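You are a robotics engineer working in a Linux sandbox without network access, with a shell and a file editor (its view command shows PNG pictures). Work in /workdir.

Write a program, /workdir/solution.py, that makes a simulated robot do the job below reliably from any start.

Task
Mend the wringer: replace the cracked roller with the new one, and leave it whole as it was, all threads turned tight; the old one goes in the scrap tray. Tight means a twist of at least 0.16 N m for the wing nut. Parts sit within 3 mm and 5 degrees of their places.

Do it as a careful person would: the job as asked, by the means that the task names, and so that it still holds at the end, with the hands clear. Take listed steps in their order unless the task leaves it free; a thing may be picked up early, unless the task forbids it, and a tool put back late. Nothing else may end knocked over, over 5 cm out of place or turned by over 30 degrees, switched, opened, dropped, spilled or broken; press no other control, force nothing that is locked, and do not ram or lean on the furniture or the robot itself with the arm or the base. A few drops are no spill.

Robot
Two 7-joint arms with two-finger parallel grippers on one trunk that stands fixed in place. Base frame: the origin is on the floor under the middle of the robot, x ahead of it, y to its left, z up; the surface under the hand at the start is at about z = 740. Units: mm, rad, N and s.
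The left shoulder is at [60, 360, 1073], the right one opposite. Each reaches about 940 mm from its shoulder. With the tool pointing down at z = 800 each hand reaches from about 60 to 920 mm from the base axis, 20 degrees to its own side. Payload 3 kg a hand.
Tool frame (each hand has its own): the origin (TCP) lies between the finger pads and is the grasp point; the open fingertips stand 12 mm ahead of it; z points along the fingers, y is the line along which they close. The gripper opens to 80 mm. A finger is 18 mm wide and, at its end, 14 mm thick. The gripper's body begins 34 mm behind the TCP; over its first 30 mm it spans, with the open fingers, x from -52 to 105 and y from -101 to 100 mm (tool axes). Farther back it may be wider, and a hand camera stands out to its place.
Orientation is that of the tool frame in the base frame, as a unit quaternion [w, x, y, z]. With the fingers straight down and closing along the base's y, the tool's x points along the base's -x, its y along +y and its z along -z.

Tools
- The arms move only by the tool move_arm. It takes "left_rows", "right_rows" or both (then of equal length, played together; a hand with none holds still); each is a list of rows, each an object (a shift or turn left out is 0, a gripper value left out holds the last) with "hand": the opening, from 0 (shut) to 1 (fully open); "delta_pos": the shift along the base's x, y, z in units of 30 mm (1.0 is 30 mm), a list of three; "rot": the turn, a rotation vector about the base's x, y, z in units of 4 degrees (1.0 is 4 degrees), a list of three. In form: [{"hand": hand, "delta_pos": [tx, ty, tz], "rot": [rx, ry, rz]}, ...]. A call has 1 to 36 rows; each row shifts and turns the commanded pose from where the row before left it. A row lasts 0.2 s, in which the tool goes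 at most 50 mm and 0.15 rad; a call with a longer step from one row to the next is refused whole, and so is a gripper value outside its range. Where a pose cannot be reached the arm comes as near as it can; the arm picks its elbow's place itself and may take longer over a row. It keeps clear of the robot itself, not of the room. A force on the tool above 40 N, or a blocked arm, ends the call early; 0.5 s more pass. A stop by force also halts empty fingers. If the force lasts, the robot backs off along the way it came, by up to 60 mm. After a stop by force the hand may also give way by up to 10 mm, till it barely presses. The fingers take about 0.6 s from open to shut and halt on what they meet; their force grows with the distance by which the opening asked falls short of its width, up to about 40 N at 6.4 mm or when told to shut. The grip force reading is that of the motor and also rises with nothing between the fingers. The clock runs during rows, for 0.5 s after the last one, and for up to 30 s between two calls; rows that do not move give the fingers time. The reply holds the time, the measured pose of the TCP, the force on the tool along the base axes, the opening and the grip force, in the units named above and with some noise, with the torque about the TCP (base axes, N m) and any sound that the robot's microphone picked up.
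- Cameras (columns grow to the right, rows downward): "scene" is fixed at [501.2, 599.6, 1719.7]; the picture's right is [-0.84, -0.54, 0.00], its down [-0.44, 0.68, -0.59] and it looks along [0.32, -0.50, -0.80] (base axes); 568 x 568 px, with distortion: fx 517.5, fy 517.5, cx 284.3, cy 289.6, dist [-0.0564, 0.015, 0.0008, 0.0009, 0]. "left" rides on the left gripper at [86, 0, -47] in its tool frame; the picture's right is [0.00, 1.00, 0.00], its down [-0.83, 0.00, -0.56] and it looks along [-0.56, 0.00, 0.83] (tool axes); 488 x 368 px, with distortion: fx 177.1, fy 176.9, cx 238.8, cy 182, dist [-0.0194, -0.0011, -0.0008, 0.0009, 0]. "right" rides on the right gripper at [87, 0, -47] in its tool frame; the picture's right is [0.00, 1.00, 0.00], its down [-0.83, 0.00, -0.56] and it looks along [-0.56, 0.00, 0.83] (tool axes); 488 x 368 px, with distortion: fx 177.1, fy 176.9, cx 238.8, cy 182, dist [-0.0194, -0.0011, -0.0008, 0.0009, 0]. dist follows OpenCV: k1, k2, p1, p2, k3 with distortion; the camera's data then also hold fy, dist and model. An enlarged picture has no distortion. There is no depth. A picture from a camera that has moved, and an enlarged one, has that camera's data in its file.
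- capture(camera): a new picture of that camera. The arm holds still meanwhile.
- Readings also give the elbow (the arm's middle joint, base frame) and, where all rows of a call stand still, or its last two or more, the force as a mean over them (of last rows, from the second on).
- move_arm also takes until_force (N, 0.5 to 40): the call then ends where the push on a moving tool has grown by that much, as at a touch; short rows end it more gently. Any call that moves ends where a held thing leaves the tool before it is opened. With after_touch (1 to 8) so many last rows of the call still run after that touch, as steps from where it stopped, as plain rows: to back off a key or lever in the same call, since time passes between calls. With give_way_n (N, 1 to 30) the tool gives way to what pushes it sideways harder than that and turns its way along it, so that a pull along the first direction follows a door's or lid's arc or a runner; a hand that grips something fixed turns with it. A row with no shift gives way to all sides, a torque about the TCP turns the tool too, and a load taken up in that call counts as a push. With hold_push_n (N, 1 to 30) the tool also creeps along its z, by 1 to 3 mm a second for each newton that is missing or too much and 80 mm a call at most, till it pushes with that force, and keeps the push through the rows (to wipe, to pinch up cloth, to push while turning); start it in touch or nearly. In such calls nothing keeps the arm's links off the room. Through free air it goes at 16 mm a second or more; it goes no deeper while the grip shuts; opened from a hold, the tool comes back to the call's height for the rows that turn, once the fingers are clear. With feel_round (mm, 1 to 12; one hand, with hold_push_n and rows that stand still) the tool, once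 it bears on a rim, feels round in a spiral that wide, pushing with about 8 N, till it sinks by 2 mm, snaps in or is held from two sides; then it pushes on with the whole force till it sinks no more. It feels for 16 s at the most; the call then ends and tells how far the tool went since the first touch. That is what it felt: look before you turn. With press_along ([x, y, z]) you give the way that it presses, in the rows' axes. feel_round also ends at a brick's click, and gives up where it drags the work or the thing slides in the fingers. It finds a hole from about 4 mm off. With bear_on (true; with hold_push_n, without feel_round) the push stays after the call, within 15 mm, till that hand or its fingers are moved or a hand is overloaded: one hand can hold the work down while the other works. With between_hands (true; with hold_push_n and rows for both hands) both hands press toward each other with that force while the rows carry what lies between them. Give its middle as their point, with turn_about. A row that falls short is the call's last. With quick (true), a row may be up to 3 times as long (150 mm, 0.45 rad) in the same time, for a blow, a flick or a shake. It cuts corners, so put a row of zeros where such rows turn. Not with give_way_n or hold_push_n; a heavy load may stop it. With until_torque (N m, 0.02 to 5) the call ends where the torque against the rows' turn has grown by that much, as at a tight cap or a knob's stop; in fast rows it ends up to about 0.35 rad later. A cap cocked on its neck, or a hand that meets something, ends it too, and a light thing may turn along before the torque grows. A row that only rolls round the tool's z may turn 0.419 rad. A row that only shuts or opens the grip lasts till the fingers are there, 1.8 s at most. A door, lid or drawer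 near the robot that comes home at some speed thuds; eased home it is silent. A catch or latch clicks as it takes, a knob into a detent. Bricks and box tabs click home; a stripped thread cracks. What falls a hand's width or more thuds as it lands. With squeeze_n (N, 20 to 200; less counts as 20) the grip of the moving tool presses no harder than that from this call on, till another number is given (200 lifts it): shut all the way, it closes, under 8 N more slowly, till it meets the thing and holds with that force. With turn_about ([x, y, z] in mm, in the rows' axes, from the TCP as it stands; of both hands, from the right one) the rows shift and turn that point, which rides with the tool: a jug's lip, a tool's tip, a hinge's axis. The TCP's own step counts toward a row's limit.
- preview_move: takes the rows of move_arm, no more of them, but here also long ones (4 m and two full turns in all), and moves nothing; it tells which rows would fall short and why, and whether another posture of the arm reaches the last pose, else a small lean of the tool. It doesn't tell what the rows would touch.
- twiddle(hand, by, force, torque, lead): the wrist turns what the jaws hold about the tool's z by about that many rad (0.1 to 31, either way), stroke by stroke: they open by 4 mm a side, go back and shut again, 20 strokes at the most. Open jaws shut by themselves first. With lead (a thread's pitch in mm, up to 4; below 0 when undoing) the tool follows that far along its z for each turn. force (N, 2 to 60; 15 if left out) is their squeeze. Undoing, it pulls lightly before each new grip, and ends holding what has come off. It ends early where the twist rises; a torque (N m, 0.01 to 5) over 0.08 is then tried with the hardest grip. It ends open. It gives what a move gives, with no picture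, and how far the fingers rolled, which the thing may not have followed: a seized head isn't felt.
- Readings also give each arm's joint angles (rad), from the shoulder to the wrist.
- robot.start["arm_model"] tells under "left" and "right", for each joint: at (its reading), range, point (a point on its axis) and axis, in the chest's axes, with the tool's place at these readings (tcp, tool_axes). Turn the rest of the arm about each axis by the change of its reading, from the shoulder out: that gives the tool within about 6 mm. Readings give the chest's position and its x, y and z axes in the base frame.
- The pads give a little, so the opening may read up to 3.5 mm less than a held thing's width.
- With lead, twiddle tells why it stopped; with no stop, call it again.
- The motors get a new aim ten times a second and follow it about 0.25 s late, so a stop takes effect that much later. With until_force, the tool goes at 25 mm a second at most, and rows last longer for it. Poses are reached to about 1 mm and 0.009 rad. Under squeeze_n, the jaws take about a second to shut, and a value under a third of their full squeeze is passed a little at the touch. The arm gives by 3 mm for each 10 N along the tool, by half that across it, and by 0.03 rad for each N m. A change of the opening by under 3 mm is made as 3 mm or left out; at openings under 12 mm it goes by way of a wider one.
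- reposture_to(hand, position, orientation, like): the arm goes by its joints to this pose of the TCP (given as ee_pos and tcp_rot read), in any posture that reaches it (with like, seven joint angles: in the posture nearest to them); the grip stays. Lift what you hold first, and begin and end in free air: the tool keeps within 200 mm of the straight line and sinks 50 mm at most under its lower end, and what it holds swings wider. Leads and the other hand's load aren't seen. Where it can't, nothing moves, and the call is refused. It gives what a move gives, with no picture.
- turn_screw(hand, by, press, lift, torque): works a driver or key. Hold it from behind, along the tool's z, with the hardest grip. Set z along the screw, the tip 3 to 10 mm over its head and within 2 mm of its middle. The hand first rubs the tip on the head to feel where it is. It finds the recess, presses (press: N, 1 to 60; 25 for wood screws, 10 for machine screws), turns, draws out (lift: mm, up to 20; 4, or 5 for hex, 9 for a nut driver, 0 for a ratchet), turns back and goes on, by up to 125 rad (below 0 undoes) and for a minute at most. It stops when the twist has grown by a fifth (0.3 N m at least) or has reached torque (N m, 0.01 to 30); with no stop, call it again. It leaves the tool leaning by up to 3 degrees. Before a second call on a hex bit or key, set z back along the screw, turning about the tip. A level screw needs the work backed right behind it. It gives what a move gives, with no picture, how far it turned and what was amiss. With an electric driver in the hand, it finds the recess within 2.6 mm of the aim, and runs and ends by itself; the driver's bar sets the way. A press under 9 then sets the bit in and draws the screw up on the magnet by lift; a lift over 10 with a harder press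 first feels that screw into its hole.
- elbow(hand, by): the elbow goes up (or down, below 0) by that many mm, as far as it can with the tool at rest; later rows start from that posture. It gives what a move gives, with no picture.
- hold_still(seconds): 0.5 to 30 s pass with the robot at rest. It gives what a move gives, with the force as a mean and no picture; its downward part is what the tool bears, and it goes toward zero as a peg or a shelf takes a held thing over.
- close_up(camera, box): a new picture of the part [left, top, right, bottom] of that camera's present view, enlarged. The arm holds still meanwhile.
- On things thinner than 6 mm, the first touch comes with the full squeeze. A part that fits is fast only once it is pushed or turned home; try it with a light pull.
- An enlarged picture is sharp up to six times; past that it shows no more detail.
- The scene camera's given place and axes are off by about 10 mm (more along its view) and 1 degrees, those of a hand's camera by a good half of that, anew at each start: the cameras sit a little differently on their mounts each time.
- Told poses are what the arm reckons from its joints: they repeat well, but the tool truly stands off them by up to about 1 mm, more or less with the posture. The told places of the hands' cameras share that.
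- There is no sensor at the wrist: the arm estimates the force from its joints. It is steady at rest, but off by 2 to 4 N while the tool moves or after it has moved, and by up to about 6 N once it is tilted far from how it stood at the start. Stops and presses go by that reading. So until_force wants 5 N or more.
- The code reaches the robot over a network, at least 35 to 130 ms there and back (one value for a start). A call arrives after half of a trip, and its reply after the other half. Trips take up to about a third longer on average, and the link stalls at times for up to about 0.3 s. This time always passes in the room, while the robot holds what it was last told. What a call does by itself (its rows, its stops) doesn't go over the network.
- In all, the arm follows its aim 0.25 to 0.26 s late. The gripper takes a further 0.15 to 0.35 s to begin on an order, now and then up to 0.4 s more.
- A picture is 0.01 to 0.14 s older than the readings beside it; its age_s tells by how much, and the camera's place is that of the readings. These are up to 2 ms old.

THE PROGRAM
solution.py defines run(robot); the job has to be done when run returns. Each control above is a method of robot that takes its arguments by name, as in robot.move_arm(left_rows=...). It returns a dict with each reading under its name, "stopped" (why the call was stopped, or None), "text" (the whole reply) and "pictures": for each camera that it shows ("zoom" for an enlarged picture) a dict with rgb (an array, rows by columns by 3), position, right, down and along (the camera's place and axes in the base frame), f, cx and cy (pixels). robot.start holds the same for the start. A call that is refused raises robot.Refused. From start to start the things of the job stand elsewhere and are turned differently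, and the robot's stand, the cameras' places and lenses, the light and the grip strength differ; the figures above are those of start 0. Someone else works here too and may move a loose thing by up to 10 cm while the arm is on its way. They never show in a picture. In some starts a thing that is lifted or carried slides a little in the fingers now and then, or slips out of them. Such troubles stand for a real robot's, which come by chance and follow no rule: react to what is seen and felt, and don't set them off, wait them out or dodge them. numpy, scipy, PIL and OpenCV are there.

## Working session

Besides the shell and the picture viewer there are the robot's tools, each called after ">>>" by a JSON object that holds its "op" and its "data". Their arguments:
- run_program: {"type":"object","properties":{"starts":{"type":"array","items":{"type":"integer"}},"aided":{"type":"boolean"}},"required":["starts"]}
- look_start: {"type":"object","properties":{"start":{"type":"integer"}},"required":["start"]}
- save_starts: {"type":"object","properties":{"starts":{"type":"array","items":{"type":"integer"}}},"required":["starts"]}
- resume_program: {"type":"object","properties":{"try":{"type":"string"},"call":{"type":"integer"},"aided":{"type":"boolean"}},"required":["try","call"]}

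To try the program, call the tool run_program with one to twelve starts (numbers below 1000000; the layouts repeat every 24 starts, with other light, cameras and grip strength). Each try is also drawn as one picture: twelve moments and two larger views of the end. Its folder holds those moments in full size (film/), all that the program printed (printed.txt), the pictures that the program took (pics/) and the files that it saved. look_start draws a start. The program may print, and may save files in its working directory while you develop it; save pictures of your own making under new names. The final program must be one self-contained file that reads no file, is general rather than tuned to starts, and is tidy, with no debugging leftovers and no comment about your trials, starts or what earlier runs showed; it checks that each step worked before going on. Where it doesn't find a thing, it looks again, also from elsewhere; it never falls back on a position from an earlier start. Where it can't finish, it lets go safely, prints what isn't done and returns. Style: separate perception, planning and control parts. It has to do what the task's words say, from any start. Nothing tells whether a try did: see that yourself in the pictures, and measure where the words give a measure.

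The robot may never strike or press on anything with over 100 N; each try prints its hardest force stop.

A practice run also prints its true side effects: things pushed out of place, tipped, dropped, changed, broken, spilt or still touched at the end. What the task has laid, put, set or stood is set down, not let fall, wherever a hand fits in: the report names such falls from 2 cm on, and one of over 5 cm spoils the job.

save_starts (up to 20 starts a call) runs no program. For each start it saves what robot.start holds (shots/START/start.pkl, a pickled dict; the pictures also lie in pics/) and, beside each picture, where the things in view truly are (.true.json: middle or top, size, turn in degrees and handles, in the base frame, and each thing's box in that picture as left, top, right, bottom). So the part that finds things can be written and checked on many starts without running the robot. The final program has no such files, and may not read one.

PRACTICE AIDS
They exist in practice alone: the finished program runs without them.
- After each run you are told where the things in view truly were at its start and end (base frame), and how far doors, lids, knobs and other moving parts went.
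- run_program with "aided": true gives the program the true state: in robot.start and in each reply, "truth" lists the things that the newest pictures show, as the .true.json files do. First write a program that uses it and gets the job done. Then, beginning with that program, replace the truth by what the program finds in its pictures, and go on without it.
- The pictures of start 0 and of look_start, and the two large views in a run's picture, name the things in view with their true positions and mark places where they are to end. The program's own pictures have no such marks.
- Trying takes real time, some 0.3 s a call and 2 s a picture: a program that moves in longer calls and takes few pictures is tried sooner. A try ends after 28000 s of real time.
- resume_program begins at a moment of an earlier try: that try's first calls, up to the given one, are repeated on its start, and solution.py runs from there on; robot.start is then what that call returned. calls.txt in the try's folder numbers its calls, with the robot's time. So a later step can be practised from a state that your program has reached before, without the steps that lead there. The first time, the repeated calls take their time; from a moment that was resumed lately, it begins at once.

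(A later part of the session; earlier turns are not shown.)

```bash
cd /workdir && cat src/1_geometry.py src/2_parts.py src/3_perception.py
```

```text
"""Mend a wringer: take it apart, swap the cracked roller for the new one, and build it up again.

Lengths are in mm and angles in degrees. A pose is a 4 x 4 matrix in the base frame. In a
part's own frame, x runs along the part and z points up.
"""
import functools
import itertools
from dataclasses import dataclass

import cv2
import numpy as np
from scipy.ndimage import binary_fill_holes, distance_transform_edt
from scipy.spatial.transform import Rotation


class Setback(Exception):
    """An attempt went wrong, and may be made again."""


class Failure(Exception):
    """The job cannot be finished."""


# ======================================================================================
# Geometry
# ======================================================================================

X, Y, Z = np.eye(3)
IDENTITY = np.eye(4)


def make_pose(position, rotation):
    pose = IDENTITY.copy()
    pose[:3, :3], pose[:3, 3] = rotation, position
    return pose


def shift(x=0.0, y=0.0, z=0.0):
    return make_pose((x, y, z), np.eye(3))


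def from_twist(twist):
    return make_pose(twist[:3], Rotation.from_rotvec(twist[3:], degrees=True).as_matrix())


def to_twist(pose):
    return np.r_[pose[:3, 3], Rotation.from_matrix(pose[:3, :3]).as_rotvec(degrees=True)]


def turn(axis, angle):
    return from_twist(np.r_[0, 0, 0, angle * axis])


def inverse(pose):
    return make_pose(-pose[:3, :3].T @ pose[:3, 3], pose[:3, :3].T)


def transform(pose, points):
    return np.asarray(points, float) @ pose[:3, :3].T + pose[:3, 3]


def place_of(pose):
    return pose[:3, 3].copy()


def blend(first, second, share):
    return first @ from_twist(share * to_twist(inverse(first) @ second))


def raised(pose, height):
    return shift(z=height) @ pose


def backed(tool, distance):
    return tool @ shift(z=-distance)


def heading(pose):
    """The direction of a pose's x axis, seen from above."""
    return np.degrees(np.arctan2(pose[1, 0], pose[0, 0]))


def angle_between(first, second):
    return np.degrees(np.arccos(np.clip(first @ second, -1, 1)))


def slant(pose):
    return angle_between(pose[:3, 2], Z)


def separation(first, second):
    return np.linalg.norm(place_of(first) - place_of(second))


def wrap(angle, period=360.0):
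    return (angle + period / 2) % period - period / 2


def unit(vectors):
    return vectors / np.maximum(np.linalg.norm(vectors, axis=-1, keepdims=True), 1e-9)


def prism(polygon, span, pose=IDENTITY):
    """The two rings of corners of a convex, counter-clockwise polygon drawn out along z."""
    return transform(pose, [np.c_[polygon, np.full(len(polygon), z)] for z in span])


def box(xs, ys, zs):
    (x0, x1), (y0, y1) = sorted(xs), sorted(ys)
    return prism([(x0, y0), (x1, y0), (x1, y1), (x0, y1)], zs)


def cylinder(radius, span, pose=IDENTITY):
    angles = np.linspace(0, 2 * np.pi, 32, endpoint=False)
    return prism(radius * np.c_[np.cos(angles), np.sin(angles)], span, pose)


def rounded_rectangle(length, width, radius):
    centres = np.array([(1, 1), (-1, 1), (-1, -1), (1, -1)]) * (length / 2 - radius, width / 2 - radius)
    angles = np.radians(90 * np.arange(4)[:, None] + np.linspace(0, 90, 5))
    return (centres[:, None] + radius * np.dstack([np.cos(angles), np.sin(angles)])).reshape(-1, 2)


class Shape:
    """A union of prisms, kept as the planes of their faces and as their edges."""

    def __init__(self, prisms, grain=12):
        self.prisms = prisms
        normals, anchors, starts, ends, faces, self.first_faces = [], [], [], [], [], []
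        for bottom, top in prisms:
            first, count = len(normals), len(bottom)
            this, after = np.arange(count), np.roll(np.arange(count), -1)
            up = unit(top[0] - bottom[0])
            self.first_faces.append(first)
            normals += [*unit(np.cross(bottom[after] - bottom, up)), -up, up]
            anchors += [*bottom, bottom[0], top[0]]
            starts += [*bottom, *top, *bottom[after]]
            ends += [*bottom[after], *top[after], *top[after]]
            faces += [*(first + np.c_[np.tile(this, 3), np.r_[np.repeat([count, count + 1], count), after]])]
        self.normals, self.starts, self.faces = np.array(normals), np.array(starts), np.array(faces)
        self.offsets = (self.normals * anchors).sum(1)
        self.spans = np.array(ends) - self.starts
        self.sharp = (self.normals[self.faces[:, 0]] * self.normals[self.faces[:, 1]]).sum(1) < 0.85
        self.skeleton = np.r_[self.starts[::2], self.edge_points(self.sharp, grain)[0]]
        self.radius = np.linalg.norm(self.starts, axis=1).max()
        self.bounds = self.starts.min(0), self.starts.max(0)

    def bottom(self, pose):
        return transform(pose, self.starts)[:, 2].min()

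    def resting(self, roll):
        """The pose in which the shape, rolled about its x axis, touches the plane z = 0."""
        return raised(turn(X, roll), -self.bottom(turn(X, roll)))

    def distances(self, points):
        """About how far each point lies outside each prism; negative inside."""
        return np.maximum.reduceat(points @ self.normals.T - self.offsets, self.first_faces, axis=-1)

    def clearance(self, points):
        """How far the nearest of some points lies outside the shape; too little if that is over 30."""
        outside = np.maximum.reduce([*(self.bounds[0] - points).T, *(points - self.bounds[1]).T])
        near = outside < 30
        if near.any():
            outside[near] = self.distances(points[near]).min(1)
        return outside.min()

    def edge_points(self, chosen, spacing):
        """Points along the chosen edges, each with the stretch of edge that it stands for."""
        starts, spans = self.starts[chosen], self.spans[chosen]
        counts = np.ceil(np.linalg.norm(spans, axis=1) / spacing).astype(int)
        edge = np.repeat(np.arange(len(counts)), counts)
        index = np.arange(counts.sum()) - np.repeat(np.cumsum(counts) - counts, counts)
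        steps = spans[edge] / counts[edge, None]
        return starts[edge] + steps * (index[:, None] + 0.5), steps

    def outline(self, eye, spacing):
        """Points on the silhouette and the creases that face an eye, but not on seams."""
        facing = (self.normals @ eye > self.offsets)[self.faces]
        points, steps = self.edge_points((facing[:, 0] != facing[:, 1]) | (self.sharp & facing[:, 0]), spacing)
        alone = (self.distances(points) < 0.2).sum(1) == 1
        return points[alone], steps[alone]

    def hides(self, eye, points):
        """Which points lie behind the shape, seen from an eye."""
        rate = ((points - eye) @ self.normals.T).astype(np.float32)
        rate[np.abs(rate) < 1e-6] = 1e-6
        crossing = (self.offsets - 0.15 - self.normals @ eye).astype(np.float32) / rate
        enter = np.maximum.reduceat(np.where(rate < 0, crossing, 0), self.first_faces, axis=1)
        leave = np.minimum.reduceat(np.where(rate > 0, crossing, 1), self.first_faces, axis=1)
        return (enter < np.minimum(leave, 1)).any(1)


class Thing:
    """A shape and where it is."""

    def __init__(self, shape, pose):
        self.shape, self.pose = shape, pose

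    def points(self):
        return transform(self.pose, self.shape.skeleton)

    def bottom(self):
        return self.shape.bottom(self.pose)

    def distance(self, points):
        return self.shape.distances(transform(inverse(self.pose), points)).min(-1)

    def hides(self, eye, points):
        to_local = inverse(self.pose)
        return self.shape.hides(transform(to_local, eye), transform(to_local, points))

    def gap_to(self, other):
        """About how much room there is between two things; exact only when it is small."""
        apart = separation(self.pose, other.pose) - self.shape.radius - other.shape.radius
        if apart > 30:
            return apart
        relative = inverse(self.pose) @ other.pose
        return min(self.shape.clearance(transform(relative, other.shape.skeleton)),
                   other.shape.clearance(transform(inverse(relative), self.shape.skeleton)))


# ======================================================================================
# The things of the job
# ======================================================================================

TABLE_HEIGHT = 740.0
BOTH = (1, -1)
LYING = turn(Y, 90)
STUD_X, STUD_TOP, POST_TOP, ROLLER_SEAT = 134.0, 182.0, 140.0, 104.0
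THREAD_PITCH = 1.25

FRAME = Shape(
    [box((-160, 160), (-45, 45), (0, 16)), cylinder(22, (-100, 100), shift(z=60) @ LYING)]
    + [solid for end in BOTH for solid in (
        box((end * 124, end * 144), (-28, 28), (16.3, POST_TOP)),
        box((end * 102, end * 124), (-28, 28), (16.3, 96)),
        cylinder(4, (POST_TOP, STUD_TOP - 0.7), shift(end * STUD_X)))]
    + [solid for end in BOTH for side in BOTH for solid in (
        box((end * 106, end * 124), (side * 15.5, side * 28), (96, POST_TOP)),
        box((end * 102, end * 106), (side * 9, side * 28), (96, POST_TOP)))])
CRANK = Shape([box((-175, -145), (-9, 9), (12, 68)), box((-240, -170), (-14, 14), (6, 38))])


@dataclass(frozen=True, eq=False)
class Kind:
    """What is known of a sort of part."""

    shape: Shape
    tint: tuple                 # weights of log red, green and blue by which it stands out from the table
    patch: tuple                # length, width and height of the area that shows this tint from above
    rests: tuple = (0,)         # the rolls about its x axis at which it can lie on the table
    rights_at: float = 8.0      # the greatest roll from which it safely rocks back upright
    width: float = 0.0          # between the fingers
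    grip_heights: tuple = ()    # of the grasp point above its origin, the best first
    grip_span: int = 0          # how far from its middle it can be gripped
    lift_span: int = 0          # how far from its middle it can be lifted
    entry: float = 0.0          # how far above its seat it is clear of the wringer
    round: bool = False
    rim: Shape = None           # the edges that show in pictures, if not those of its shape


ROLLER_SHAPE = Shape([cylinder(22, (-100, 100), LYING), cylinder(8, (-122, 122), LYING)])
NEW_ROLLER, OLD_ROLLER = (
    Kind(ROLLER_SHAPE, tint, (200, 42, 22), width=44, grip_heights=(1, 4, 7), grip_span=84, lift_span=36,
         entry=58, round=True, rim=Shape([cylinder(22, (-98.7, 98.7), LYING), cylinder(8, (-121.3, 121.3), LYING)]))
    for tint in ((0, 0.2, 0.8), (0, 1.5, -1)))
YOKE = Kind(
    Shape([box((-107, 107), (-11, 11), (7, 23))]
          + [box((end * 107, end * 123), (-13, 13), (-23, 23)) for end in BOTH]),
    (1.6, -0.9, -0.3), (246, 22, 35), rests=(0, 90, 180), rights_at=13, width=22, grip_heights=(14,),
    grip_span=96, lift_span=96, entry=28)
BAR = Kind(
    Shape([box((-152, 152), (-17, 17), (-8, 8))]
          + [cylinder(5, (8.25, 8.26), shift(end * STUD_X)) for end in BOTH]),
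    (1, 0.5, -0.6), (304, 34, 16), rests=(0, 90), width=34, grip_heights=(5, 7.5), grip_span=132, lift_span=132,
    entry=24)
NUT = Kind(
    Shape([cylinder(9, (-11, 0)), cylinder(4.6, (0.25, 0.26))]
          + [prism([(7, -8.5), (18.2, -2.9), (21.2, 9.4), (13.2, 11.3), (7, -0.5)], (-2, 2),
                   turn(Z, angle) @ turn(X, 90)) for angle in (0, 180)]),
    (-1.2, 2.6, -1), (20, 14, 11), rests=(0, 90, 122), rights_at=38, width=18, grip_heights=(1.8, 3.2, 4.6), entry=7)
TRAY = Kind(
    Shape([box((-133, 133), (side * 47.5, side * 49.5), (0, 24)) for side in BOTH]
          + [box((end * 142.5, end * 144.5), (-38, 38), (0, 24)) for end in BOTH]),
    (-1, 0, 1), (286, 96, 18), rim=Shape([prism(rounded_rectangle(290, 100, 14), (23, 24))]))
BOARD = box((-75.5, 75.5), (-75.5, 75.5), (0, 8))
RACK = Kind(
    Shape([BOARD] + [box((end * 60, end * 76), (-75, 75), (8.3, 18.5)) for end in BOTH]),
    (1, 0.5, -0.6), (148, 148, 8), rim=Shape([BOARD]))


class Part(Thing):
    """A loose thing. Its seat is its pose in the wringer's frame when that is whole."""

    def __init__(self, name, kind, seat=None):
        super().__init__(kind.shape, None)
        self.name, self.kind, self.seat = name, kind, seat
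        self.outline = kind.rim or kind.shape
        self.lost = False


class World:
    """Everything that has been found so far."""

    def __init__(self):
        self.frame, self.crank = Thing(FRAME, None), Thing(CRANK, None)
        self.nuts = [Part(f"{name} wing nut", NUT, shift(end * STUD_X, 0, 186))
                     for name, end in (("left", 1), ("right", -1))]
        self.bar = Part("pressure bar", BAR, shift(z=166))
        self.yoke = Part("bearing yoke", YOKE, shift(z=135))
        self.old_roller = Part("cracked roller", OLD_ROLLER, shift(z=ROLLER_SEAT))
        self.new_roller = Part("new roller", NEW_ROLLER, shift(z=ROLLER_SEAT))
        self.tray = Part("scrap tray", TRAY)
        self.rack = Part("rack", RACK)
        self.built_in = [*self.nuts, self.bar, self.yoke, self.old_roller]
        self.parts = [*self.built_in, self.new_roller]
        self.table = None
        self.kept_free = []

    @property
    def table_height(self):
        return TABLE_HEIGHT if self.frame.pose is None else self.frame.pose[2, 3]

    def things(self, *without):
        every = [self.frame, self.crank, *self.parts, self.tray, self.rack]
        return [thing for thing in every if thing.pose is not None and thing not in without]

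    def whole_wringer(self):
        """The shape of the wringer as it stands at first."""
        return Shape(FRAME.prisms + [transform(part.seat, solid)
                                     for part in self.built_in for solid in part.shape.prisms])

    def set_wringer(self, pose):
        self.frame.pose = self.crank.pose = pose
        for part in self.built_in:
            part.pose = self.seat_of(part)

    def on_table(self, pose):
        """The level pose on the table under a pose."""
        return shift(*pose[:2, 3], self.table_height) @ turn(Z, heading(pose))

    def square_rack(self):
        """Settles which way round the square rack stands: its rows of chocks run across the wringer."""
        if self.rack.pose is not None:
            angle = heading(self.frame.pose) + wrap(heading(self.rack.pose) - heading(self.frame.pose), 90)
            self.rack.pose = shift(*self.rack.pose[:2, 3], self.table_height) @ turn(Z, angle)

    def seat_of(self, part):
        return self.frame.pose @ part.seat

    def floors(self, part):
        """The heights of the level faces that a part may have come to lie on."""
        over_bar = part.kind is NUT and self.is_seated(self.bar) and part.gap_to(self.bar) < 90
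        return [self.table_height] + ([self.bar.pose[2, 3] + 8] if over_bar else [])

    def perches(self, part):
        """The poses of a part that has fallen onto its seat: in it, or caught on top by one end or both."""
        if part.kind is NUT:
            return [raised(pose, height) for pose in self.destinations(part) for height in (0, NUT.entry)]
        height = min(part.kind.entry, POST_TOP + 8 - ROLLER_SEAT)
< truncated lines 361-468 >
...elf.project(grid)[0]) @ np.float32(tint)
        return np.where(self.sees(grid, scenery), values, np.nan)


class Edges:
    """The edges that a thing should show in a view, and the colour steps found across them."""

    FAINTEST = 0.05

    def __init__(self, view, thing, others):
        self.view, self.thing = view, thing
        eye = place_of(view.pose)
        nearest = max(thing.distance(eye), 40)
        points, steps = thing.shape.outline(transform(inverse(thing.pose), eye), np.clip(6 * nearest / view.f, 0.8, 6))
        seen = view.sees(transform(thing.pose, points), others)
        self.points, steps = points[seen], steps[seen]
        self.to_camera = inverse(view.pose) @ thing.pose
        self.seen_from_camera = transform(self.to_camera, self.points)
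        self.scales = view.f / self.seen_from_camera[:, 2]
        self.pixels = view.project(transform(thing.pose, self.points))[0]
        along = view.project(transform(thing.pose, self.points + steps))[0] - self.pixels
        self.lengths = np.minimum(np.linalg.norm(along, axis=1), 10)
        self.tangents = unit(along)
        self.normals = self.tangents[:, ::-1] * [1, -1]

    def spreads(self, doubt):
        """A doubt in mm, as pixels at each point."""
        return np.clip(doubt * self.scales, 1.2, 30)

    def strengths(self, reach):
        """Offsets along the normals in half pixels, and how strong the colour step is at each."""
        offsets = np.arange(-2 * reach - 2, 2 * reach + 3) / 2
        lines = self.pixels[:, None] + offsets[:, None] * self.normals[:, None]
        colours = sum(self.view.sample(lines + aside * self.tangents[:, None]) for aside in (-1.5, 0, 1.5)) / 3
        return offsets[2:-2], np.linalg.norm(colours[:, 4:] - colours[:, :-4], axis=2)

    def match(self, spreads):
        """For each point, the offset of the likeliest colour step, and how clear that is (0 to 1)."""
        offsets, strength = self.strengths(int(2.5 * spreads.max()) + 1)
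        offsets, before, middle, after = offsets[1:-1], strength[:, :-2], strength[:, 1:-1], strength[:, 2:]
        peaks = (middle >= before) & (middle > after) & (middle > self.FAINTEST)
        likelihood = peaks * np.sqrt(middle) * np.exp(-0.5 * (offsets / spreads[:, None]) ** 2)
        best = np.arange(len(middle)), likelihood.argmax(1)
        bend = np.minimum(before[best] - 2 * middle[best] + after[best], -1e-6)
        found = offsets[best[1]] + np.clip((before[best] - after[best]) / bend / 4, -0.5, 0.5)
        return found, peaks[best] * np.minimum(middle[best] / 0.2, 1)

    def jacobians(self):
        """How the points move along their normals with a twist of the thing, and of the camera."""
        seen = self.seen_from_camera
        rate = np.c_[self.normals, -(self.normals * seen[:, :2]).sum(1) / seen[:, 2]] * self.scales[:, None]
        local = rate @ self.to_camera[:3, :3]
        return np.c_[local, np.radians(np.cross(self.points, local))], -np.c_[rate, np.radians(np.cross(seen, rate))]


def freedom(mm, degrees):
    """Standard deviations of a pose along and about its own axes."""
    return np.r_[np.broadcast_to(mm, 3), np.broadcast_to(degrees, 3)].astype(float)


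def level_freedom(pose, mm, degrees):
    """The same, from standard deviations along a pose's heading, across it and upward."""
    shares = (turn(Z, -heading(pose)) @ pose)[:3, :3].T ** 2
    return np.sqrt(np.r_[shares @ np.square(mm), shares @ np.square(degrees)])


def visible_edges(views, things, scenery):
    found = [Edges(view, thing, [*things, *scenery]) for view in views for thing in things]
    return [edges for edges in found if len(edges.points)]


def align(views, things, free, doubt, scenery=(), rounds=8):
    """Moves the things and mounts in `free` until the things' edges lie on those in the views.

    `free` maps each of them to the standard deviations of its present pose, `doubt` is how far
    off the edges may be at first, and `scenery` is what may hide them.
    """
    slots = {item: slice(6 * k, 6 * k + 6) for k, item in enumerate(free)}
    priors = {item: item.pose for item in free}
    stiffness = 1 / np.concatenate(list(free.values())) ** 2
    for reach in np.geomspace(doubt, 0.3, rounds):
        terms = []
        for edges in visible_edges(views, things, scenery):
            spreads = edges.spreads(reach)
            offsets, clarity = edges.match(spreads)
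            rows = np.zeros((len(offsets), len(stiffness)))
            for item, jacobian in zip((edges.thing, edges.view.mount), edges.jacobians()):
                if item in slots:
                    rows[:, slots[item]] = jacobian
            terms.append((rows, offsets, spreads, clarity * edges.lengths / 8))
        if not terms:
            return
        rows, offsets, spreads, weights = map(np.concatenate, zip(*terms))
        drift = np.concatenate([to_twist(inverse(priors[item]) @ item.pose) for item in free])
        step = np.zeros(len(stiffness))
        for tolerance in (2, 1, 0.7, 0.5, 0.5):
            misfit = (offsets - rows @ step) / (tolerance * spreads)
            weighted = rows.T * weights * (1.2 / spreads) / (1 + misfit ** 2) ** 2
            step = np.linalg.solve(weighted @ rows + np.diag(stiffness), weighted @ offsets - stiffness * drift)
        for item, slot in slots.items():
            item.pose = item.pose @ from_twist(step[slot])


def support(views, things, scenery=(), tolerance=0.3, by_ends=False):
    """The share of the things' visible outline that lies on edges in the views.

    Most of a long thing's outline still matches when it is shifted along itself. With `by_ends`,
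    the share is therefore capped by that of the edges which run across the thing.
    """
    total, matched = np.zeros((2, 2))
    for edges in visible_edges(views, things, scenery):
        spreads = edges.spreads(tolerance)
        offsets, clarity = edges.match(spreads)
        lengths = np.array([edges.lengths, edges.lengths * (edges.jacobians()[0][:, 0] / edges.scales) ** 2])
        total += lengths.sum(1)
        matched += lengths @ (np.sqrt(clarity) * (np.abs(offsets) < spreads))
    return min(matched[0] / max(total[0], 150), 0.15 + 1.4 * (matched[1] + 2) / (total[1] + 2) if by_ends else 1)


def scan(views, thing, leeway, scenery):
    """Moves a thing, within its leeway, to where most colour steps meet its outline."""
    found = visible_edges(views, [thing], scenery)
    if not found:
        return
    rates = np.concatenate([edges.jacobians()[0] for edges in found])
    reach = int(np.clip(4 * np.linalg.norm(rates * leeway, axis=1).mean(), 5, 90))
    gains = np.concatenate([np.tanh(edges.strengths(reach)[1] / 0.3) * edges.lengths[:, None] for edges in found])
    few = slice(None, None, len(rates) // 400 + 1)
    rates, gains = rates[few], np.float32(gains[few])
    random = np.random.default_rng(0)
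    elite = random.normal(size=(40, 6)) * 1.3 * leeway
    for _ in range(7):
        spread = elite - elite.mean(0)
        twists = np.r_[elite, elite.mean(0) + random.normal(size=(1500, len(elite))) @ spread / 5.5]
        blur = max(0.3 * (spread @ rates.T).std(0).mean(), 1)
        soft = cv2.GaussianBlur(gains, (int(6 * blur) | 1, 1), blur)
        columns = np.clip(np.rint(2 * (twists @ rates.T + reach)).astype(int), 0, 4 * reach)
        scores = soft[np.arange(len(rates)), columns].sum(1) * (1 - 0.005 * ((twists / leeway) ** 2).sum(1))
        elite = twists[np.argsort(-scores)[:40]]
    thing.pose = thing.pose @ from_twist(elite[0])


def best_fit(views, shape, guesses, leeway, scenery=(), by_ends=False):
    """Fits a shape from each of several poses; gives the best pose and its support."""
    fits = [(-np.inf, None, 0.0)]
    for guess, scans in itertools.product(guesses, (0, 2)):
        thing = Thing(shape, guess)
        for share in (1, 0.4)[:scans]:
            scan(views, thing, share * leeway, scenery)
        align(views, [thing], {thing: leeway}, 1.5, scenery, rounds=6)
        quality = support(views, [thing], scenery, 0.3 if len(views) == 1 else 0.55, by_ends)
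        excess = np.maximum(np.abs(to_twist(inverse(guess) @ thing.pose)) / leeway - 2.2, 0)
        fits.append((quality - min(0.06 * excess @ excess, 0.15), thing.pose, quality))
    return max(fits, key=lambda fit: fit[0])[1:]


def level_grid(centre, radius, height, cell):
    axis = np.arange(-radius, radius + cell / 2, cell)
    xs, ys = np.meshgrid(centre[0] + axis, centre[1] + axis)
    return np.dstack([xs, ys, np.full(xs.shape, height)])


def peaks_of(scores, apart, count):
    """The indices of the highest local maxima of a map."""
    tops = np.argwhere((scores == cv2.dilate(scores, np.ones((apart, apart), np.uint8))) & (scores > 0))
    return sorted(map(tuple, tops), key=lambda index: -scores[index])[:count]


def patch_masks(length, width, cell, angle):
    """Averaging masks for a turned rectangle, and for a strip beside each of its four sides."""
    gap = 4 + 0.1 * width
    grid = level_grid((0, 0), cell * np.ceil((np.hypot(length, width) / 2 + gap + 12) / cell), 0, cell)
    x, y = np.moveaxis(transform(turn(Z, -angle), grid)[..., :2], -1, 0)
    along, across = np.abs(x) < length / 2, np.abs(y) < width / 2
    masks = [along & across]
    masks += [along & (np.abs(side * y - width / 2 - gap - 5) < 5) for side in BOTH]
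    masks += [across & (np.abs(end * x - length / 2 - gap - 5) < 5) for end in BOTH]
    return [np.float32(mask / mask.sum()) for mask in masks]


def spot(view, kind, centre, radius, floor, scenery, count=3):
    """Places and headings on a level floor at which a part's tint stands out as its outline would."""
    length, width, height = kind.patch
    cell = min(4.0, width / 7)
    grid = level_grid(centre, radius + length / 2, floor + height, cell)
    tint = view.tint_map(grid, kind.tint, scenery)
    unseen = np.isnan(tint)
    if unseen.all():
        return []
    tint[unseen] = np.median(tint[~unseen])
    angles = np.arange(0, 180, np.clip(np.degrees(0.6 * width / length), 4, 20))
    scores = []
    for angle in angles:
        inside, *around = [cv2.filter2D(tint, -1, mask) for mask in patch_masks(length, width, cell, angle)]
        scores.append(inside - (np.mean(around, axis=0) + np.max(around, axis=0)) / 2)
    best, which = np.max(scores, axis=0), np.argmax(scores, axis=0)
    return [shift(*grid[index][:2], floor) @ turn(Z, angles[which[index]])
            for index in peaks_of(best, int(40 / cell) | 1, count) if best[index] > 0.1]


def spot_wringer(views):
    """Poses at which the wringer may stand: where two green posts rise at the right distance."""
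    cell, heights = 5, TABLE_HEIGHT + np.arange(30, 140, 20)
    column = 0
    for height in heights:
        grid = level_grid((700, 0), 450, height, cell)
        green = np.array([view.tint_map(grid, (-1, 1, 0)) for view in views])
        votes = np.where(np.isnan(green), 0.25, np.clip(green / 0.15 - 0.9, 0, 1))
        column = column + np.float32(votes.min(0) * ((~np.isnan(green)).sum(0) > 1))
    column = cv2.GaussianBlur(column, (0, 0), 2)
    posts = [(column[index], grid[index][:2]) for index in peaks_of(column, 9, 6)]
    guesses = []
    for (strength, first), (other_strength, second) in itertools.combinations(posts, 2):
        span = (first - second) * np.sign(first[1] - second[1])
        if abs(np.linalg.norm(span) - 246) < 45:
            pose = shift(*(first + second) / 2, TABLE_HEIGHT) @ turn(Z, np.degrees(np.arctan2(span[1], span[0])))
            guesses.append((strength * other_strength, pose))
    return [pose for _, pose in sorted(guesses, key=lambda guess: -guess[0])[:3]]


class TableTop:
    """Where the wood of the table top shows, and where its left and right sides are."""

    CELL = 6

    def __init__(self, views, frame):
        self.grid = level_grid(place_of(frame.pose), 900, frame.pose[2, 3], self.CELL)
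        distance = frame.distance(self.grid)
        votes = np.zeros(distance.shape, np.float32)
        for view in views:
            warmth = view.tint_map(self.grid, (1, -1.35, 0.35))
            beside = warmth[(distance > 40) & (distance < 140) & ~np.isnan(warmth)]
            if len(beside) > 200:
                votes += np.nan_to_num(np.clip(warmth - np.percentile(beside, 65) + 0.08, -0.04, 0.06))
        wood = cv2.morphologyEx(np.uint8(cv2.GaussianBlur(votes, (0, 0), 1) > 0.005), cv2.MORPH_OPEN, np.ones((7, 7)))
        labels = cv2.connectedComponents(wood | (distance < 60))[1]
        top = labels == labels.flat[distance.argmin()]
        near = top[:, np.abs(self.grid[0, :, 0] - frame.pose[0, 3]) < 150]
        ys = np.where(near, self.grid[:, :1, 1], np.nan)[:, near.any(0)]
        self.sides = np.median(np.nanmin(ys, axis=0)), np.median(np.nanmax(ys, axis=0))
        top = binary_fill_holes(top)
        self.to_edge = self.CELL * (distance_transform_edt(top) - distance_transform_edt(~top))

    def cells(self, points):
        index = np.rint((points[..., :2] - self.grid[0, 0, :2]) / self.CELL)
        return np.clip(index, 0, len(self.grid) - 1).astype(np.int32)

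    def margin(self, point):
        """How far a point lies inside the table's edges; negative outside."""
        column, row = self.cells(point)
        return self.to_edge[row, column]

    def room(self, taken):
        """A map of the distance from the things in `taken`, each with its margin."""
        free = np.ones(self.to_edge.shape, np.uint8)
        for thing, margin in taken:
            outline = cv2.convexHull(self.cells(thing.points()))
            cv2.fillConvexPoly(free, outline, 0)
            cv2.polylines(free, [outline], True, 0, int(2 * margin / self.CELL) + 1)
        return self.CELL * distance_transform_edt(free)


def calibrate(views, wringer, mount):
    """Finds a camera's mount and the wringer's pose from views all round it; gives their support.

    Views from above tell the height only weakly, so that is drawn toward the nominal one.
    """
    fits = [(view, *best_fit([view], wringer.shape, [wringer.pose], freedom(10, (0.6, 0.6, 1)))) for view in views]
    good = [(view, pose) for view, pose, quality in fits if quality > GOOD_SUPPORT]
    if len(good) < 4:
        return 0.0
    rows = np.concatenate([np.c_[np.eye(3), -view.pose[:3, :3]] for view, _ in good])
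    solution = np.linalg.lstsq(rows, np.concatenate([place_of(pose) for _, pose in good]), rcond=None)[0]
    wringer.pose = shift(*solution[:3]) @ turn(Z, np.median([heading(pose) for _, pose in good]))
    mount.pose = mount.pose @ shift(*solution[3:])
    views = [view for view, _ in good]
    align(views, [wringer], {wringer: freedom(3, (0.1, 0.1, 1)), mount: freedom(4, 0.8)}, 3, rounds=10)
    wringer.pose = raised(wringer.pose, np.clip(0.8 * (TABLE_HEIGHT - wringer.pose[2, 3]), -2.5, 2.5))
    align(views, [wringer], {wringer: freedom((1, 1, 0.005), (0.1, 0.1, 0.5)), mount: freedom(3, 0.4)}, 2)
    return support(views, [wringer])
```

```bash
cd /workdir && sed -n 138,190p src/2_parts.py; sed -n 1,62p src/3_perception.py; cat src/5_control.py
```

```text
        """The poses of a part that has fallen onto its seat: in it, or caught on top by one end or both."""
        if part.kind is NUT:
            return [raised(pose, height) for pose in self.destinations(part) for height in (0, NUT.entry)]
        height = min(part.kind.entry, POST_TOP + 8 - ROLLER_SEAT)
        return [raised(self.seat_of(part), share * height) @ turn(Y, end * np.degrees(height / 246))
                for share, end in ((0, 0), (0.5, 1), (0.5, -1), (1, 0))]

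    def destinations(self, part):
        """The poses that will do for a part at the end, the best first."""
        if part is self.old_roller:
            return [self.tray.pose @ shift(x, 0, 26) for x in (0, 10, -10)]
        return [self.seat_of(part) @ turn(Z, angle) for angle in ((0, 60, 120) if part.kind is NUT else (0,))]

    def is_seated(self, part):
        if part.seat is None:
            return False
        error = inverse(self.seat_of(part)) @ part.pose
        askew = angle_between(np.abs(error[:3, 0]), X) > 2.5 or (slant(error) > 8 and not part.kind.round)
        return np.linalg.norm(place_of(error) * (0.5, 0.7, 1)) < 2.8 and not askew

    def can_rest(self, part, pose, doubt):
        """Whether a pose is over the table, and not in it, in the wringer or in another part."""
        middle = place_of(pose)
        sunk = max(self.table_height - part.shape.bottom(pose), -Thing(part.shape, pose).gap_to(self.frame))
        taken = any(other.distance(middle) < 0 for other in self.things(part, self.tray, self.rack))
        return sunk < doubt and not taken and self.table.margin(middle) > -80

    def settled(self, part):
        """The pose of a part that lies on the table, rid of small errors in its roll and its height."""
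        roll = np.degrees(np.arctan2(*part.pose[2, 1:3]))
        error = min((wrap(side * rest - roll) for rest in part.kind.rests for side in BOTH), key=abs)
        pose = part.pose @ turn(X, error) if abs(error) < 7 else part.pose
        return raised(pose, self.table_height - part.shape.bottom(pose))

    def on_stud(self, nut):
        x, y, z = place_of(nut.pose) - place_of(self.seat_of(nut))
        return np.hypot(x, y) < 4 and -3 < z < NUT.entry + 3 and slant(nut.pose) < 10

    def is_aside(self, part):
        """Whether a part lies clear of the wringer and of the tray."""
        low = part.bottom() < self.table_height + 12
        return low and min(part.gap_to(self.frame), part.gap_to(self.tray)) > 2 and not self.in_tray(part)

    def neighbours(self, part):
        """The parts that lie on the table close to one, the nearest first."""
        loose = [other for other in self.parts if other is not part and self.is_aside(other)]
        return sorted((other for other in loose if other.distance(part.points()).min() < 100), key=part.gap_to)

    def in_tray(self, part):
        points = transform(inverse(self.on_table(self.tray.pose)), part.points())
        return bool((np.abs(points) < (149, 56, 56)).all())


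# ======================================================================================
# Perception
# ======================================================================================

GOOD_SUPPORT = 0.58
SURE_SUPPORT = 0.76


class Mount:
    """How a camera truly sits, relative to its told pose."""

    def __init__(self, pose=IDENTITY):
        self.pose = pose


def told_pose(picture):
    axes = np.c_[picture["right"], picture["down"], picture["along"]]
    return make_pose(picture["position"], Rotation.from_matrix(axes).as_matrix())


class View:
    """A picture as a pinhole image in logarithmic colours, with the hands that stood in it."""

    def __init__(self, picture, mount, hands=()):
        self.f, self.centre = picture["f"], np.array([picture["cx"], picture["cy"]])
        rgb = picture["rgb"]
        if "dist" in picture:
            lenses = [np.array([[self.f, 0, self.centre[0]], [0, fy, self.centre[1]], [0, 0, 1]])
                      for fy in (picture["fy"], self.f)]
            rgb = cv2.undistort(rgb, lenses[0], np.array(picture["dist"], float), None, lenses[1])
        self.colours = cv2.GaussianBlur(np.log(rgb.astype(np.float32) + 30), (0, 0), 0.7)
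        self.size = np.array(rgb.shape[1::-1])
        self.told, self.mount, self.hands = told_pose(picture), mount, list(hands)

    @property
    def pose(self):
        return self.told @ self.mount.pose

    def project(self, points):
        """The pixels of base-frame points, and whether they lie inside the picture."""
        local = transform(inverse(self.pose), points)
        pixels = self.centre + self.f * local[..., :2] / np.maximum(local[..., 2:], 1e-3)
        return pixels, (local[..., 2] > 15) & ((pixels > 3) & (pixels < self.size - 4)).all(-1)

    def sees(self, points, things=()):
        seen = self.project(points)[1]
        for thing in [*self.hands, *things]:
            if seen.any():
                seen[seen] = ~thing.hides(place_of(self.pose), points[seen])
        return seen

    def sample(self, pixels):
        """The colours at a two-dimensional array of pixels."""
        return cv2.remap(self.colours, np.clip(pixels, -9, 9999).astype(np.float32), None,
                         cv2.INTER_LINEAR, borderMode=cv2.BORDER_REPLICATE)

    def tint_map(self, grid, tint, scenery=()):
        """The tint at a grid of points, with NaN where they are not seen."""
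        values = self.sample(self.project(grid)[0]) @ np.float32(tint)
        return np.where(self.sees(grid, scenery), values, np.nan)


# ======================================================================================
# Control
# ======================================================================================

ROW_MM, ROW_DEGREES, MOST_ROWS, FULL_OPENING = 30.0, 4.0, 36, 80.0


class Robot:
    """The robot's tools, its newest readings and its two arms."""

    def __init__(self, tools):
        self.tools, self.readings = tools, dict(tools.start)
        self.left, self.right = Arm(self, "left"), Arm(self, "right")
        self.arms = (self.left, self.right)

    def call(self, tool, **arguments):
        try:
            reply = getattr(self.tools, tool)(**arguments)
        except self.tools.Refused as refusal:
            raise Setback(f"{tool} was refused: {refusal}") from refusal
        self.readings.update(reply)
        return reply

    def other(self, arm):
        return self.right if arm is self.left else self.left

    def scene(self):
        return View(self.call("capture", camera="scene")["pictures"]["scene"], Mount())


class Arm:
    """One arm with its fingers, its camera and the part that it carries.

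    `aim` is the pose that it is commanded to, `grip` the pose of its load in the tool, and `source`
    the pose that the load was taken from.
    """

    def __init__(self, robot, name):
        self.robot, self.name = robot, name
        start = robot.readings
        shoulder = start["chest position"] + start["arm_model"][name]["point"][0] @ np.array(start["chest axes"])
        self.reach = Reach(shoulder)
        picture = start["pictures"][name]
        self.lens = View(picture, Mount())
        self.told_camera = inverse(self.pose) @ self.lens.told
        self.aim = self.pose
        self.load = self.hold = self.grip = self.source = None

    def reading(self, key):
        return np.array(self.robot.readings[f"{self.name}_{key}"], float)

    @property
    def pose(self):
        return make_pose(self.reading("ee_pos"), Rotation.from_quat(np.roll(self.reading("tcp_rot"), -1)).as_matrix())

    @property
    def gap(self):
        return float(self.reading("finger_gap"))

    @property
    def camera(self):
        """The camera's true pose in the tool."""
        return self.told_camera @ self.lens.mount.pose

    def hand(self):
        return Thing(hand_shape(round(self.gap)), self.pose)

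    def look(self, points=None, at_load=False):
        """A picture from this hand, enlarged round the points if there are any."""
        pixels = []
        if points is not None:
            self.lens.told = self.pose @ self.told_camera
            pixels, inside = self.lens.project(points)
            pixels = pixels[inside]
        if len(pixels):
            half = np.maximum(0.55 * np.ptp(pixels, axis=0) + 8, self.lens.size / 11)
            middle = (pixels.min(0) + pixels.max(0)) / 2
            corners = np.clip([middle - half, middle + half], 0, self.lens.size)
            picture = self.robot.call("close_up", camera=self.name, box=corners.astype(int).ravel().tolist())
        else:
            picture = self.robot.call("capture", camera=self.name)
        hands = [Thing(hand_front(round(self.gap) + 2), self.pose), self.robot.other(self).hand()]
        if self.load and not at_load:
            hands.append(Thing(self.load.shape, self.load.pose))
        return View(next(iter(picture["pictures"].values())), self.lens.mount, hands)

    def rows(self, poses):
        rows = [{"delta_pos": ((place_of(after) - place_of(before)) / ROW_MM).tolist(),
                 "rot": (to_twist(after @ inverse(before))[3:] / ROW_DEGREES).tolist()}
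                for before, after in itertools.pairwise([self.aim, *poses])]
        return {f"{self.name}_rows": rows}

    def can_follow(self, stops):
        poses = self.reach.path([self.aim, *stops], 150, 30)
        stride = len(poses) // MOST_ROWS + 1
        preview = self.robot.call("preview_move", **self.rows(poses[(len(poses) - 1) % stride::stride]))
        return "would meet" not in preview["text"]

    def play(self, poses, **until):
        """Goes through poses, one in each row; tells whether the force or torque in `until` ended that."""
        for first in range(0, len(poses), MOST_ROWS):
            part = poses[first:first + MOST_ROWS]
            stopped = self.robot.call("move_arm", **self.rows(part), **until)["stopped"]
            strayed = separation(self.pose, part[-1]) > 9
            self.aim = self.pose if stopped or strayed else part[-1]
            for arm in self.robot.arms:
                arm.follow_load()
            if stopped and until and "asked" in stopped:
                return True
            if stopped or strayed:
                raise Setback(stopped or f"the {self.name} hand fell short")
        return False

    def take(self, part, hold):
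        """Notes that the shut fingers have a part."""
        self.load, self.hold, self.source = part, hold, part.pose
        self.grip = inverse(self.pose) @ part.pose

    def follow_load(self):
        part = self.load
        if part:
            part.pose = self.pose @ self.grip
            if self.gap < 2:
                self.load, part.lost = None, True
                raise Setback(f"the {part.name} slipped out of the fingers")

    def move(self, *stops, step=40.0):
        """Moves through free air, which also shows how far the arm stands off its aim."""
        self.play([*self.reach.path([self.aim, *stops], step, min(step, 8)), stops[-1]])
        self.aim = blend(self.aim, self.pose, 0.4)

    def feel(self, target, force=7.0, step=2.0):
        """Moves slowly, and slower still near the end; tells whether a touch ended the move."""
        poses = self.reach.line(self.aim, target, step, 2)
        return self.play(poses[1:-11:2] + poses[-11:], until_force=force)

    def rise(self, height):
        self.move(raised(self.aim, height), step=20)

    def wiggle(self):
        """Presses down lightly and circles twice, so that a load which is caught on a rim slips past it."""
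        middle = raised(self.aim, -3)
        self.play([shift(*transform(turn(Z, angle), 3 * X)) @ middle for angle in range(0, 720, 45)] + [middle])

    def roll(self, angle, pitch=0.0, step=23.0, **until):
        """Turns the tool about its own axis, counter-clockwise from above, along a thread."""
        angles = np.linspace(0, angle, int(np.ceil(abs(angle) / step)) + 1)[1:]
        return self.play([backed(self.aim, pitch * each / 360) @ turn(Z, -each) for each in angles], **until)

    def set_fingers(self, opening, **limit):
        self.robot.call("move_arm", **{f"{self.name}_rows": [{"hand": opening / FULL_OPENING}]}, **limit)

    def open(self, opening):
        self.load = None
        if abs(self.gap - opening) > 3:
            self.set_fingers(opening)

    def close(self, width, gently=False):
        """Shuts the fingers; tells whether they met something of that width, or gently, anything at all."""
        self.set_fingers(0, squeeze_n=20 if gently else 200)
        return (6 if gently else width - 4.5) < self.gap < width + 3

    def is_anchored(self):
        """Tugs gently at what the fingers hold; tells whether that kept the hand down."""
        aim, height = self.aim, self.pose[2, 3]
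        self.play(2 * [raised(aim, 4)])
        if self.pose[2, 3] > height + 0.9:
            return False
        self.play([aim])
        return True

    def twist_felt(self):
        """The torque about the vertical, at rest."""
        self.robot.call("hold_still", seconds=0.5)
        return self.reading("ft_torque")[2]
```

```bash
cd /workdir && sed -n 1,300p src/4_planning.py
```

```text
# ======================================================================================
# Planning
# ======================================================================================

DOWN = turn(Y, 180)
CAMERA_DIP = 56.0       # of a hand camera's view below the horizontal while the tool points down
LOOK_BACK = 70.0        # from a grasp to the pose that looks at it
STEEPEST = 52.0         # tilt of the tool
TILTED = [turn(Y, tilt) @ DOWN for tilt in sorted(range(-50, 51), key=abs)]
REGRASP_COST = 200.0
CLEARANCE = 14.0        # of a moving hand and its load
CARRY_HEIGHT = 58.0     # of a load: above any loose thing on the table, yet with little way to fall

# From the wrist: z along the forearm, y along the wrist's hinge, where its housing stands out
FOREARM = Shape([cylinder(57, (-250, 55)), box((-46, 46), (0, 131), (-125, 50))])


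def finger_solids(opening):
    section = np.array([(0, 12), (0, -34), (34, -34), (30, -14), (16, 12)]) + (opening / 2, 0)
    return [prism(section, (-9, 9), turn(Z, 90 * side) @ turn(X, 90)) for side in BOTH]


@functools.cache
def hand_shape(opening):
    """The room that a hand takes up: its fingers, its body, the camera's bracket across that, and the wrist."""
    return Shape(finger_solids(opening) + [box((-33, 33), (-103, 103), (-100, -33)),
                                           box((-54, 108), (-26, 26), (-100, -33)),
                                           box((-56, 56), (-105, 105), (-170, -100)),
                                           box((-65, 65), (-65, 65), (-270, -170))])


@functools.cache
def hand_front(opening):
    """What a hand hides from its own camera."""
    return Shape(finger_solids(opening) + [box((-52, 38), (-101, 101), (-64, -34))], grain=3)


def tool_yaw(tool):
    return np.degrees(np.arctan2(-tool[0, 1], tool[1, 1]))


def tool_tilt(tool):
    return 180 - slant(tool)


@dataclass(frozen=True, eq=False)
class Hold:
    """A way to grip a part."""

    cost: float
    pose: np.ndarray            # of the tool in the part's frame
    width: float                # between the fingers; 0 if they only bear on the part
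    delivers: bool = False      # whether the part can be built in with it
    lifts: bool = True          # whether it can carry the part, or only slide it
    low: bool = False           # whether the fingertips go down to the face that the part lies on
    overturns: bool = False     # whether tilting the hand turns the part over
    play: float = 22.0          # of the open fingers round the part

    @property
    def opening(self):
        return round(self.width + self.play) if self.width else 0


@functools.cache
def grips_of(kind):
    """The holds across an upright part."""
    small = kind is NUT
    offsets = range(-kind.grip_span, kind.grip_span + 1, 12)
    leans = range(-36, 37, 6) if small else (-34, -26, -18, -12, -6, 0, 6, 12, 18, 26, 34)
    sways = (-18, -9, 0, 9, 18) if small else (0,)
    return [Hold(0.3 * abs(offset) + 0.006 * offset ** 2 + 1.5 * abs(lean) + abs(sway) + 8 * rank,
                 turn(Z, flip + sway) @ shift(offset, 0, height) @ turn(Y, lean) @ DOWN, kind.width,
                 delivers=abs(offset) < 30 and abs(lean) <= (0 if small else 18), lifts=abs(offset) <= kind.lift_span)
            for offset, lean, sway, flip, (rank, height)
            in itertools.product(offsets, leans, sways, (0, 180), enumerate(kind.grip_heights))]


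@functools.cache
def leg_pinches():
    """Holds on a leg of the yoke."""
    return [Hold(20 + 4 * back, shift(end * 115, y, z) @ turn(X, angle) @ turn(Z, flip) @ DOWN @ shift(z=-back),
                 16, overturns=True)
            for end, y, z, angle, flip, back
            in itertools.product(BOTH, (-8, 0, 8), (-8, -13, -18), range(0, 360, 6), (90, -90), (3, 5.5, 8))]


def low_holds(pose):
    """Holds on a nut however it lies, best from wing tip to wing tip."""
    holds = []
    for yaw, lean in itertools.product(range(0, 360, 15), range(-40, 41, 8)):
        by_tips, aside = yaw % 180 == 90, np.clip(lean / 4, -6, 6)
        x, y, _ = transform(pose, (0, 0, 7 if by_tips else -1))
        height = NUT.shape.bottom(pose) + 1.2 + (9 - abs(aside)) * abs(np.sin(np.radians(lean)))
        tool = shift(x, y, height) @ turn(Z, heading(pose) + yaw) @ turn(Y, lean) @ DOWN @ shift(aside, 0, -12)
        across = transform(inverse(tool) @ pose, NUT.shape.starts)[:, 1]
        holds.append(Hold(30 + 0.1 * lean ** 2 + (0 if by_tips else 100 + abs(wrap(yaw, 180))),
                          inverse(pose) @ tool @ shift(y=(across.min() + across.max()) / 2),
                          np.ptp(across), low=True, overturns=by_tips))
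    return holds


@functools.cache
def cramped_holds():
    """Holds on a roller that lies close to something: on its axle, or high up with the fingers barely open."""
    pinches = [Hold(90 + abs(lean), turn(Z, flip) @ shift(end * 115, 0, 1) @ turn(Y, end * lean) @ DOWN, 16,
                    lifts=False)
               for end, flip, lean in itertools.product(BOTH, (0, 180), (0, 12, 24, 36))]
    return pinches + [Hold(70 + 0.3 * abs(offset) + abs(lean),
                           turn(Z, flip) @ shift(offset, 0, 8) @ turn(Y, lean) @ DOWN, 44, lifts=False, play=6)
                      for offset, flip, lean in itertools.product(range(-72, 73, 24), (0, 180), (-12, 0, 12))]


def fingertip_drags(kind, pose):
    """Ways to bear on the top of a part with the shut fingers."""
    top, holds = transform(pose, kind.shape.starts)[:, 2].max(), []
    offsets = np.unique(np.linspace(-kind.grip_span, kind.grip_span, 7))
    for offset, yaw, lean in itertools.product(offsets, range(0, 360, 30), range(-36, 37, 12)):
        x, y, _ = transform(pose, (offset, 0, 0 if kind is BAR else kind.grip_heights[0]))
        tip = shift(x, y, top + 3) @ turn(Z, heading(pose) + yaw) @ turn(Y, lean) @ DOWN
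        holds.append(Hold(300 + 0.3 * abs(offset) + 0.5 * abs(lean) + 0.3 * abs(wrap(yaw, 90)),
                          inverse(pose) @ tip @ shift(9 * np.sign(lean), 0, -12), 0, lifts=False))
    return holds


def holds_on(kind, pose):
    if kind.round:
        return grips_of(kind) + cramped_holds()
    special = low_holds(pose) if kind is NUT else leg_pinches() if kind is YOKE else []
    return grips_of(kind) + special + fingertip_drags(kind, pose)


@functools.cache
def crowding(kind, hold):
    """The cost of how near the open hand comes to the part in a hold."""
    part = Thing(kind.shape, IDENTITY)
    if Thing(hand_front(round(hold.width + 6)), hold.pose).gap_to(part) < 1:
        return np.inf
    gap = Thing(hand_shape(hold.opening), hold.pose).gap_to(part)
    return 4 * max(9 - gap, 0) if gap >= 2 else np.inf


def likeness(tool, other):
    """From 1 for two poses with the same fingertips and wrist, to 0 for two that are well apart."""
    return max(1 - max(separation(backed(tool, back), backed(other, back)) for back in (0, 200)) / 80, 0)


def rolled(kind, pose):
    """Poses that mean the same for a round part, each with the cost of tilting the hand to it."""
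    if not kind.round:
        return [(0, pose)]
    along = pose[:3, 0]
    upright = make_pose(place_of(pose), np.c_[along, unit(np.cross(Z, along)), unit(Z - along[2] * along)])
    return [(abs(tilt), upright @ turn(X, tilt)) for tilt in range(-36, 37, 6)]


def landing(kind, pose):
    """The roll at which a part comes to lie when it is let go in this attitude, and the cost of that."""
    if kind.round:
        return 0, 3 * abs(angle_between(pose[:3, 0], Z) - 90)
    if slant(pose) <= kind.rights_at:
        return 0, 3 * slant(pose)
    rest = min(kind.rests, key=lambda rest: abs(slant(pose) - rest))
    drop = abs(slant(pose) - rest)
    return np.copysign(rest, pose[2, 1]), 3 * rest + 2 * drop if rest and drop < 13 else np.inf


def levelled(kind, grip, opening):
    """The most nearly upright pose in which a gripped part can be set on the plane z = 0, with its cost."""
    def lowered(pose):
        pose = make_pose((0, 0, 0), (turn(Z, -heading(pose)) @ pose)[:3, :3])
        return raised(pose, -kind.shape.bottom(pose))

    def hand_cost(pose):
        tool = lowered(pose) @ inverse(grip)
        fingers, hand = hand_front(opening).bottom(tool), hand_shape(opening).bottom(tool)
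        return 0 if fingers > -6 and hand >= min(fingers, 4) else np.inf

    poses = [tilted @ grip for tilted in TILTED]
    cost, pose = cheapest([(landing(kind, pose)[1], pose) for pose in poses], hand_cost)
    if pose is None:
        return cost, None
    return cost, raised(lowered(pose), max(-hand_shape(opening).bottom(lowered(pose) @ inverse(grip)), 0))


@functools.cache
def best_holds(kind, roll):
    """The holds to take for a part that rests at this roll on a bare table."""
    pose, found = kind.shape.resting(roll), [(np.inf, None)]
    for hold in sorted(holds_on(kind, pose), key=lambda hold: hold.cost):
        tool = pose @ hold.pose
        if (hold.lifts and hold.cost < min(cost for cost, _ in found) + 4 and tool_tilt(tool) < STEEPEST
                and hand_shape(hold.opening).bottom(tool) > -0.5 and crowding(kind, hold) < np.inf):
            cost = hold.cost + crowding(kind, hold) + levelled(kind, inverse(hold.pose), hold.opening)[0]
            found.append((cost, hold))
    least = min(cost for cost, _ in found)
    return [hold for cost, hold in found if cost < least + 3]


def cheapest(options, extra_cost):
    """Of (cost, option) pairs, the one that is cheapest with its extra cost; None if none will do."""
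    best = (np.inf, None)
    for cost, option in sorted(options, key=lambda pair: pair[0]):
        if cost >= best[0]:
            break
        cost += extra_cost(option)
        if cost < best[0]:
            best = (cost, option)
    return best


def rising(value, ease, limit, slope):
    """A cost that is nothing up to `ease`, then grows, steeply near `limit`, and is endless past that."""
    share = (value - ease) / (limit - ease)
    return np.inf if share > 1 else slope * max(share, 0) + 500 * max(share - 0.8, 0)


class Reach:
    """Where an arm can put its tool."""

    WRIST_BACK, WRIST_OFFSET, LONGEST = 207.0, 88.0, 711.0
    MIDDLE_TWIST, TWIST_RANGE = -45.0, 162.0

    def __init__(self, shoulder):
        self.shoulder = shoulder
        self.side = np.sign(shoulder[1])
        self.home = shift(560, self.side * 400, 1090) @ turn(Y, 10) @ DOWN

    def bearing(self, tool):
        x, y, _ = place_of(tool) - self.shoulder
        return np.degrees(np.arctan2(y, x))

    def span(self, pose):
        """The level distance of a pose from the shoulder."""
        return np.linalg.norm((place_of(pose) - self.shoulder)[:2])

    def twist(self, tool):
        """About how far the last joint is from the middle of its range."""
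        return wrap(self.side * (tool_yaw(tool) - self.bearing(tool)) - self.MIDDLE_TWIST)

    def twisted(self, tool, twist):
        """The pose turned about the vertical till it has that twist."""
        spin = turn(Z, self.side * (twist - self.twist(tool)))
        return make_pose(place_of(tool), (spin @ tool)[:3, :3])

    def wrist(self, tool):
        """The place of the wrist, seen from the shoulder."""
        axis = tool[:3, 2]
        on_axis = place_of(tool) - self.WRIST_BACK * axis - self.shoulder
        return on_axis - self.WRIST_OFFSET * unit(on_axis - (on_axis @ axis) * axis)

    def stretch(self, tool):
        return np.linalg.norm(self.wrist(tool))

    def eased(self, tool):
        """The pose tilted about the fingers, as little as will bring the wrist well within reach."""
        axis = turn(Z, self.bearing(tool))[:3, 1]
        poses = (make_pose(place_of(tool), (turn(axis, -tilt) @ tool)[:3, :3]) for tilt in range(0, 41, 2))
        return next((pose for pose in poses if self.stretch(pose) < self.LONGEST - 4), tool)

    def can_leave(self, tool):
        """Whether the tool can both take a pose and withdraw from it."""
        return all(self.stretch(backed(tool, back)) < self.LONGEST + 4 for back in (0, LOOK_BACK))

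    def forearm(self, tool):
        """The forearm, as low as the elbow may hold it."""
        wrist = self.wrist(tool)
        along, hinge = unit(wrist), -self.side * unit(np.cross(wrist, tool[:3, 2]))
        pose = make_pose(self.shoulder + wrist, np.c_[np.cross(hinge, along), hinge, along])
        return Thing(FOREARM, pose @ turn(Y, -self.side * 10))

    def strain(self, tool):
        stretch = self.stretch(tool)
        if stretch < 380 or tool_tilt(tool) > STEEPEST:
            return np.inf
        return rising(stretch, 675, self.LONGEST, 18) + rising(abs(self.twist(tool)), 105, self.TWIST_RANGE, 18)

    def line(self, start, target, step, turn_step):
        """Poses along a straight move, which turns the way round that the wrist allows."""
        spin = self.side * (self.twist(target) - self.twist(start)) + self.bearing(target) - self.bearing(start)
        tilt = to_twist(turn(Z, -spin) @ target @ inverse(start))[3:]
        way = place_of(target) - place_of(start)
        count = int(max(np.linalg.norm(way) / step, (abs(spin) + np.linalg.norm(tilt)) / turn_step)) + 1
        return [make_pose(place_of(start) + share * way, (turn(Z, share * spin) @ turn(tilt, share) @ start)[:3, :3])
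                for share in np.linspace(0, 1, count + 1)[1:]]

    def path(self, stops, step, turn_step):
        return [pose for leg in itertools.pairwise(stops) for pose in self.line(*leg, step, turn_step)]


class Planner:
    """Chooses grasps, places, viewpoints and routes for one arm."""

    def __init__(self, reach, world, team):
        self.reach, self.world, self.team = reach, world, team

    def serves(self, part):
        """Whether this arm is one to bring a part to where it is to go."""
        goal = self.world.destinations(part)[0]
```

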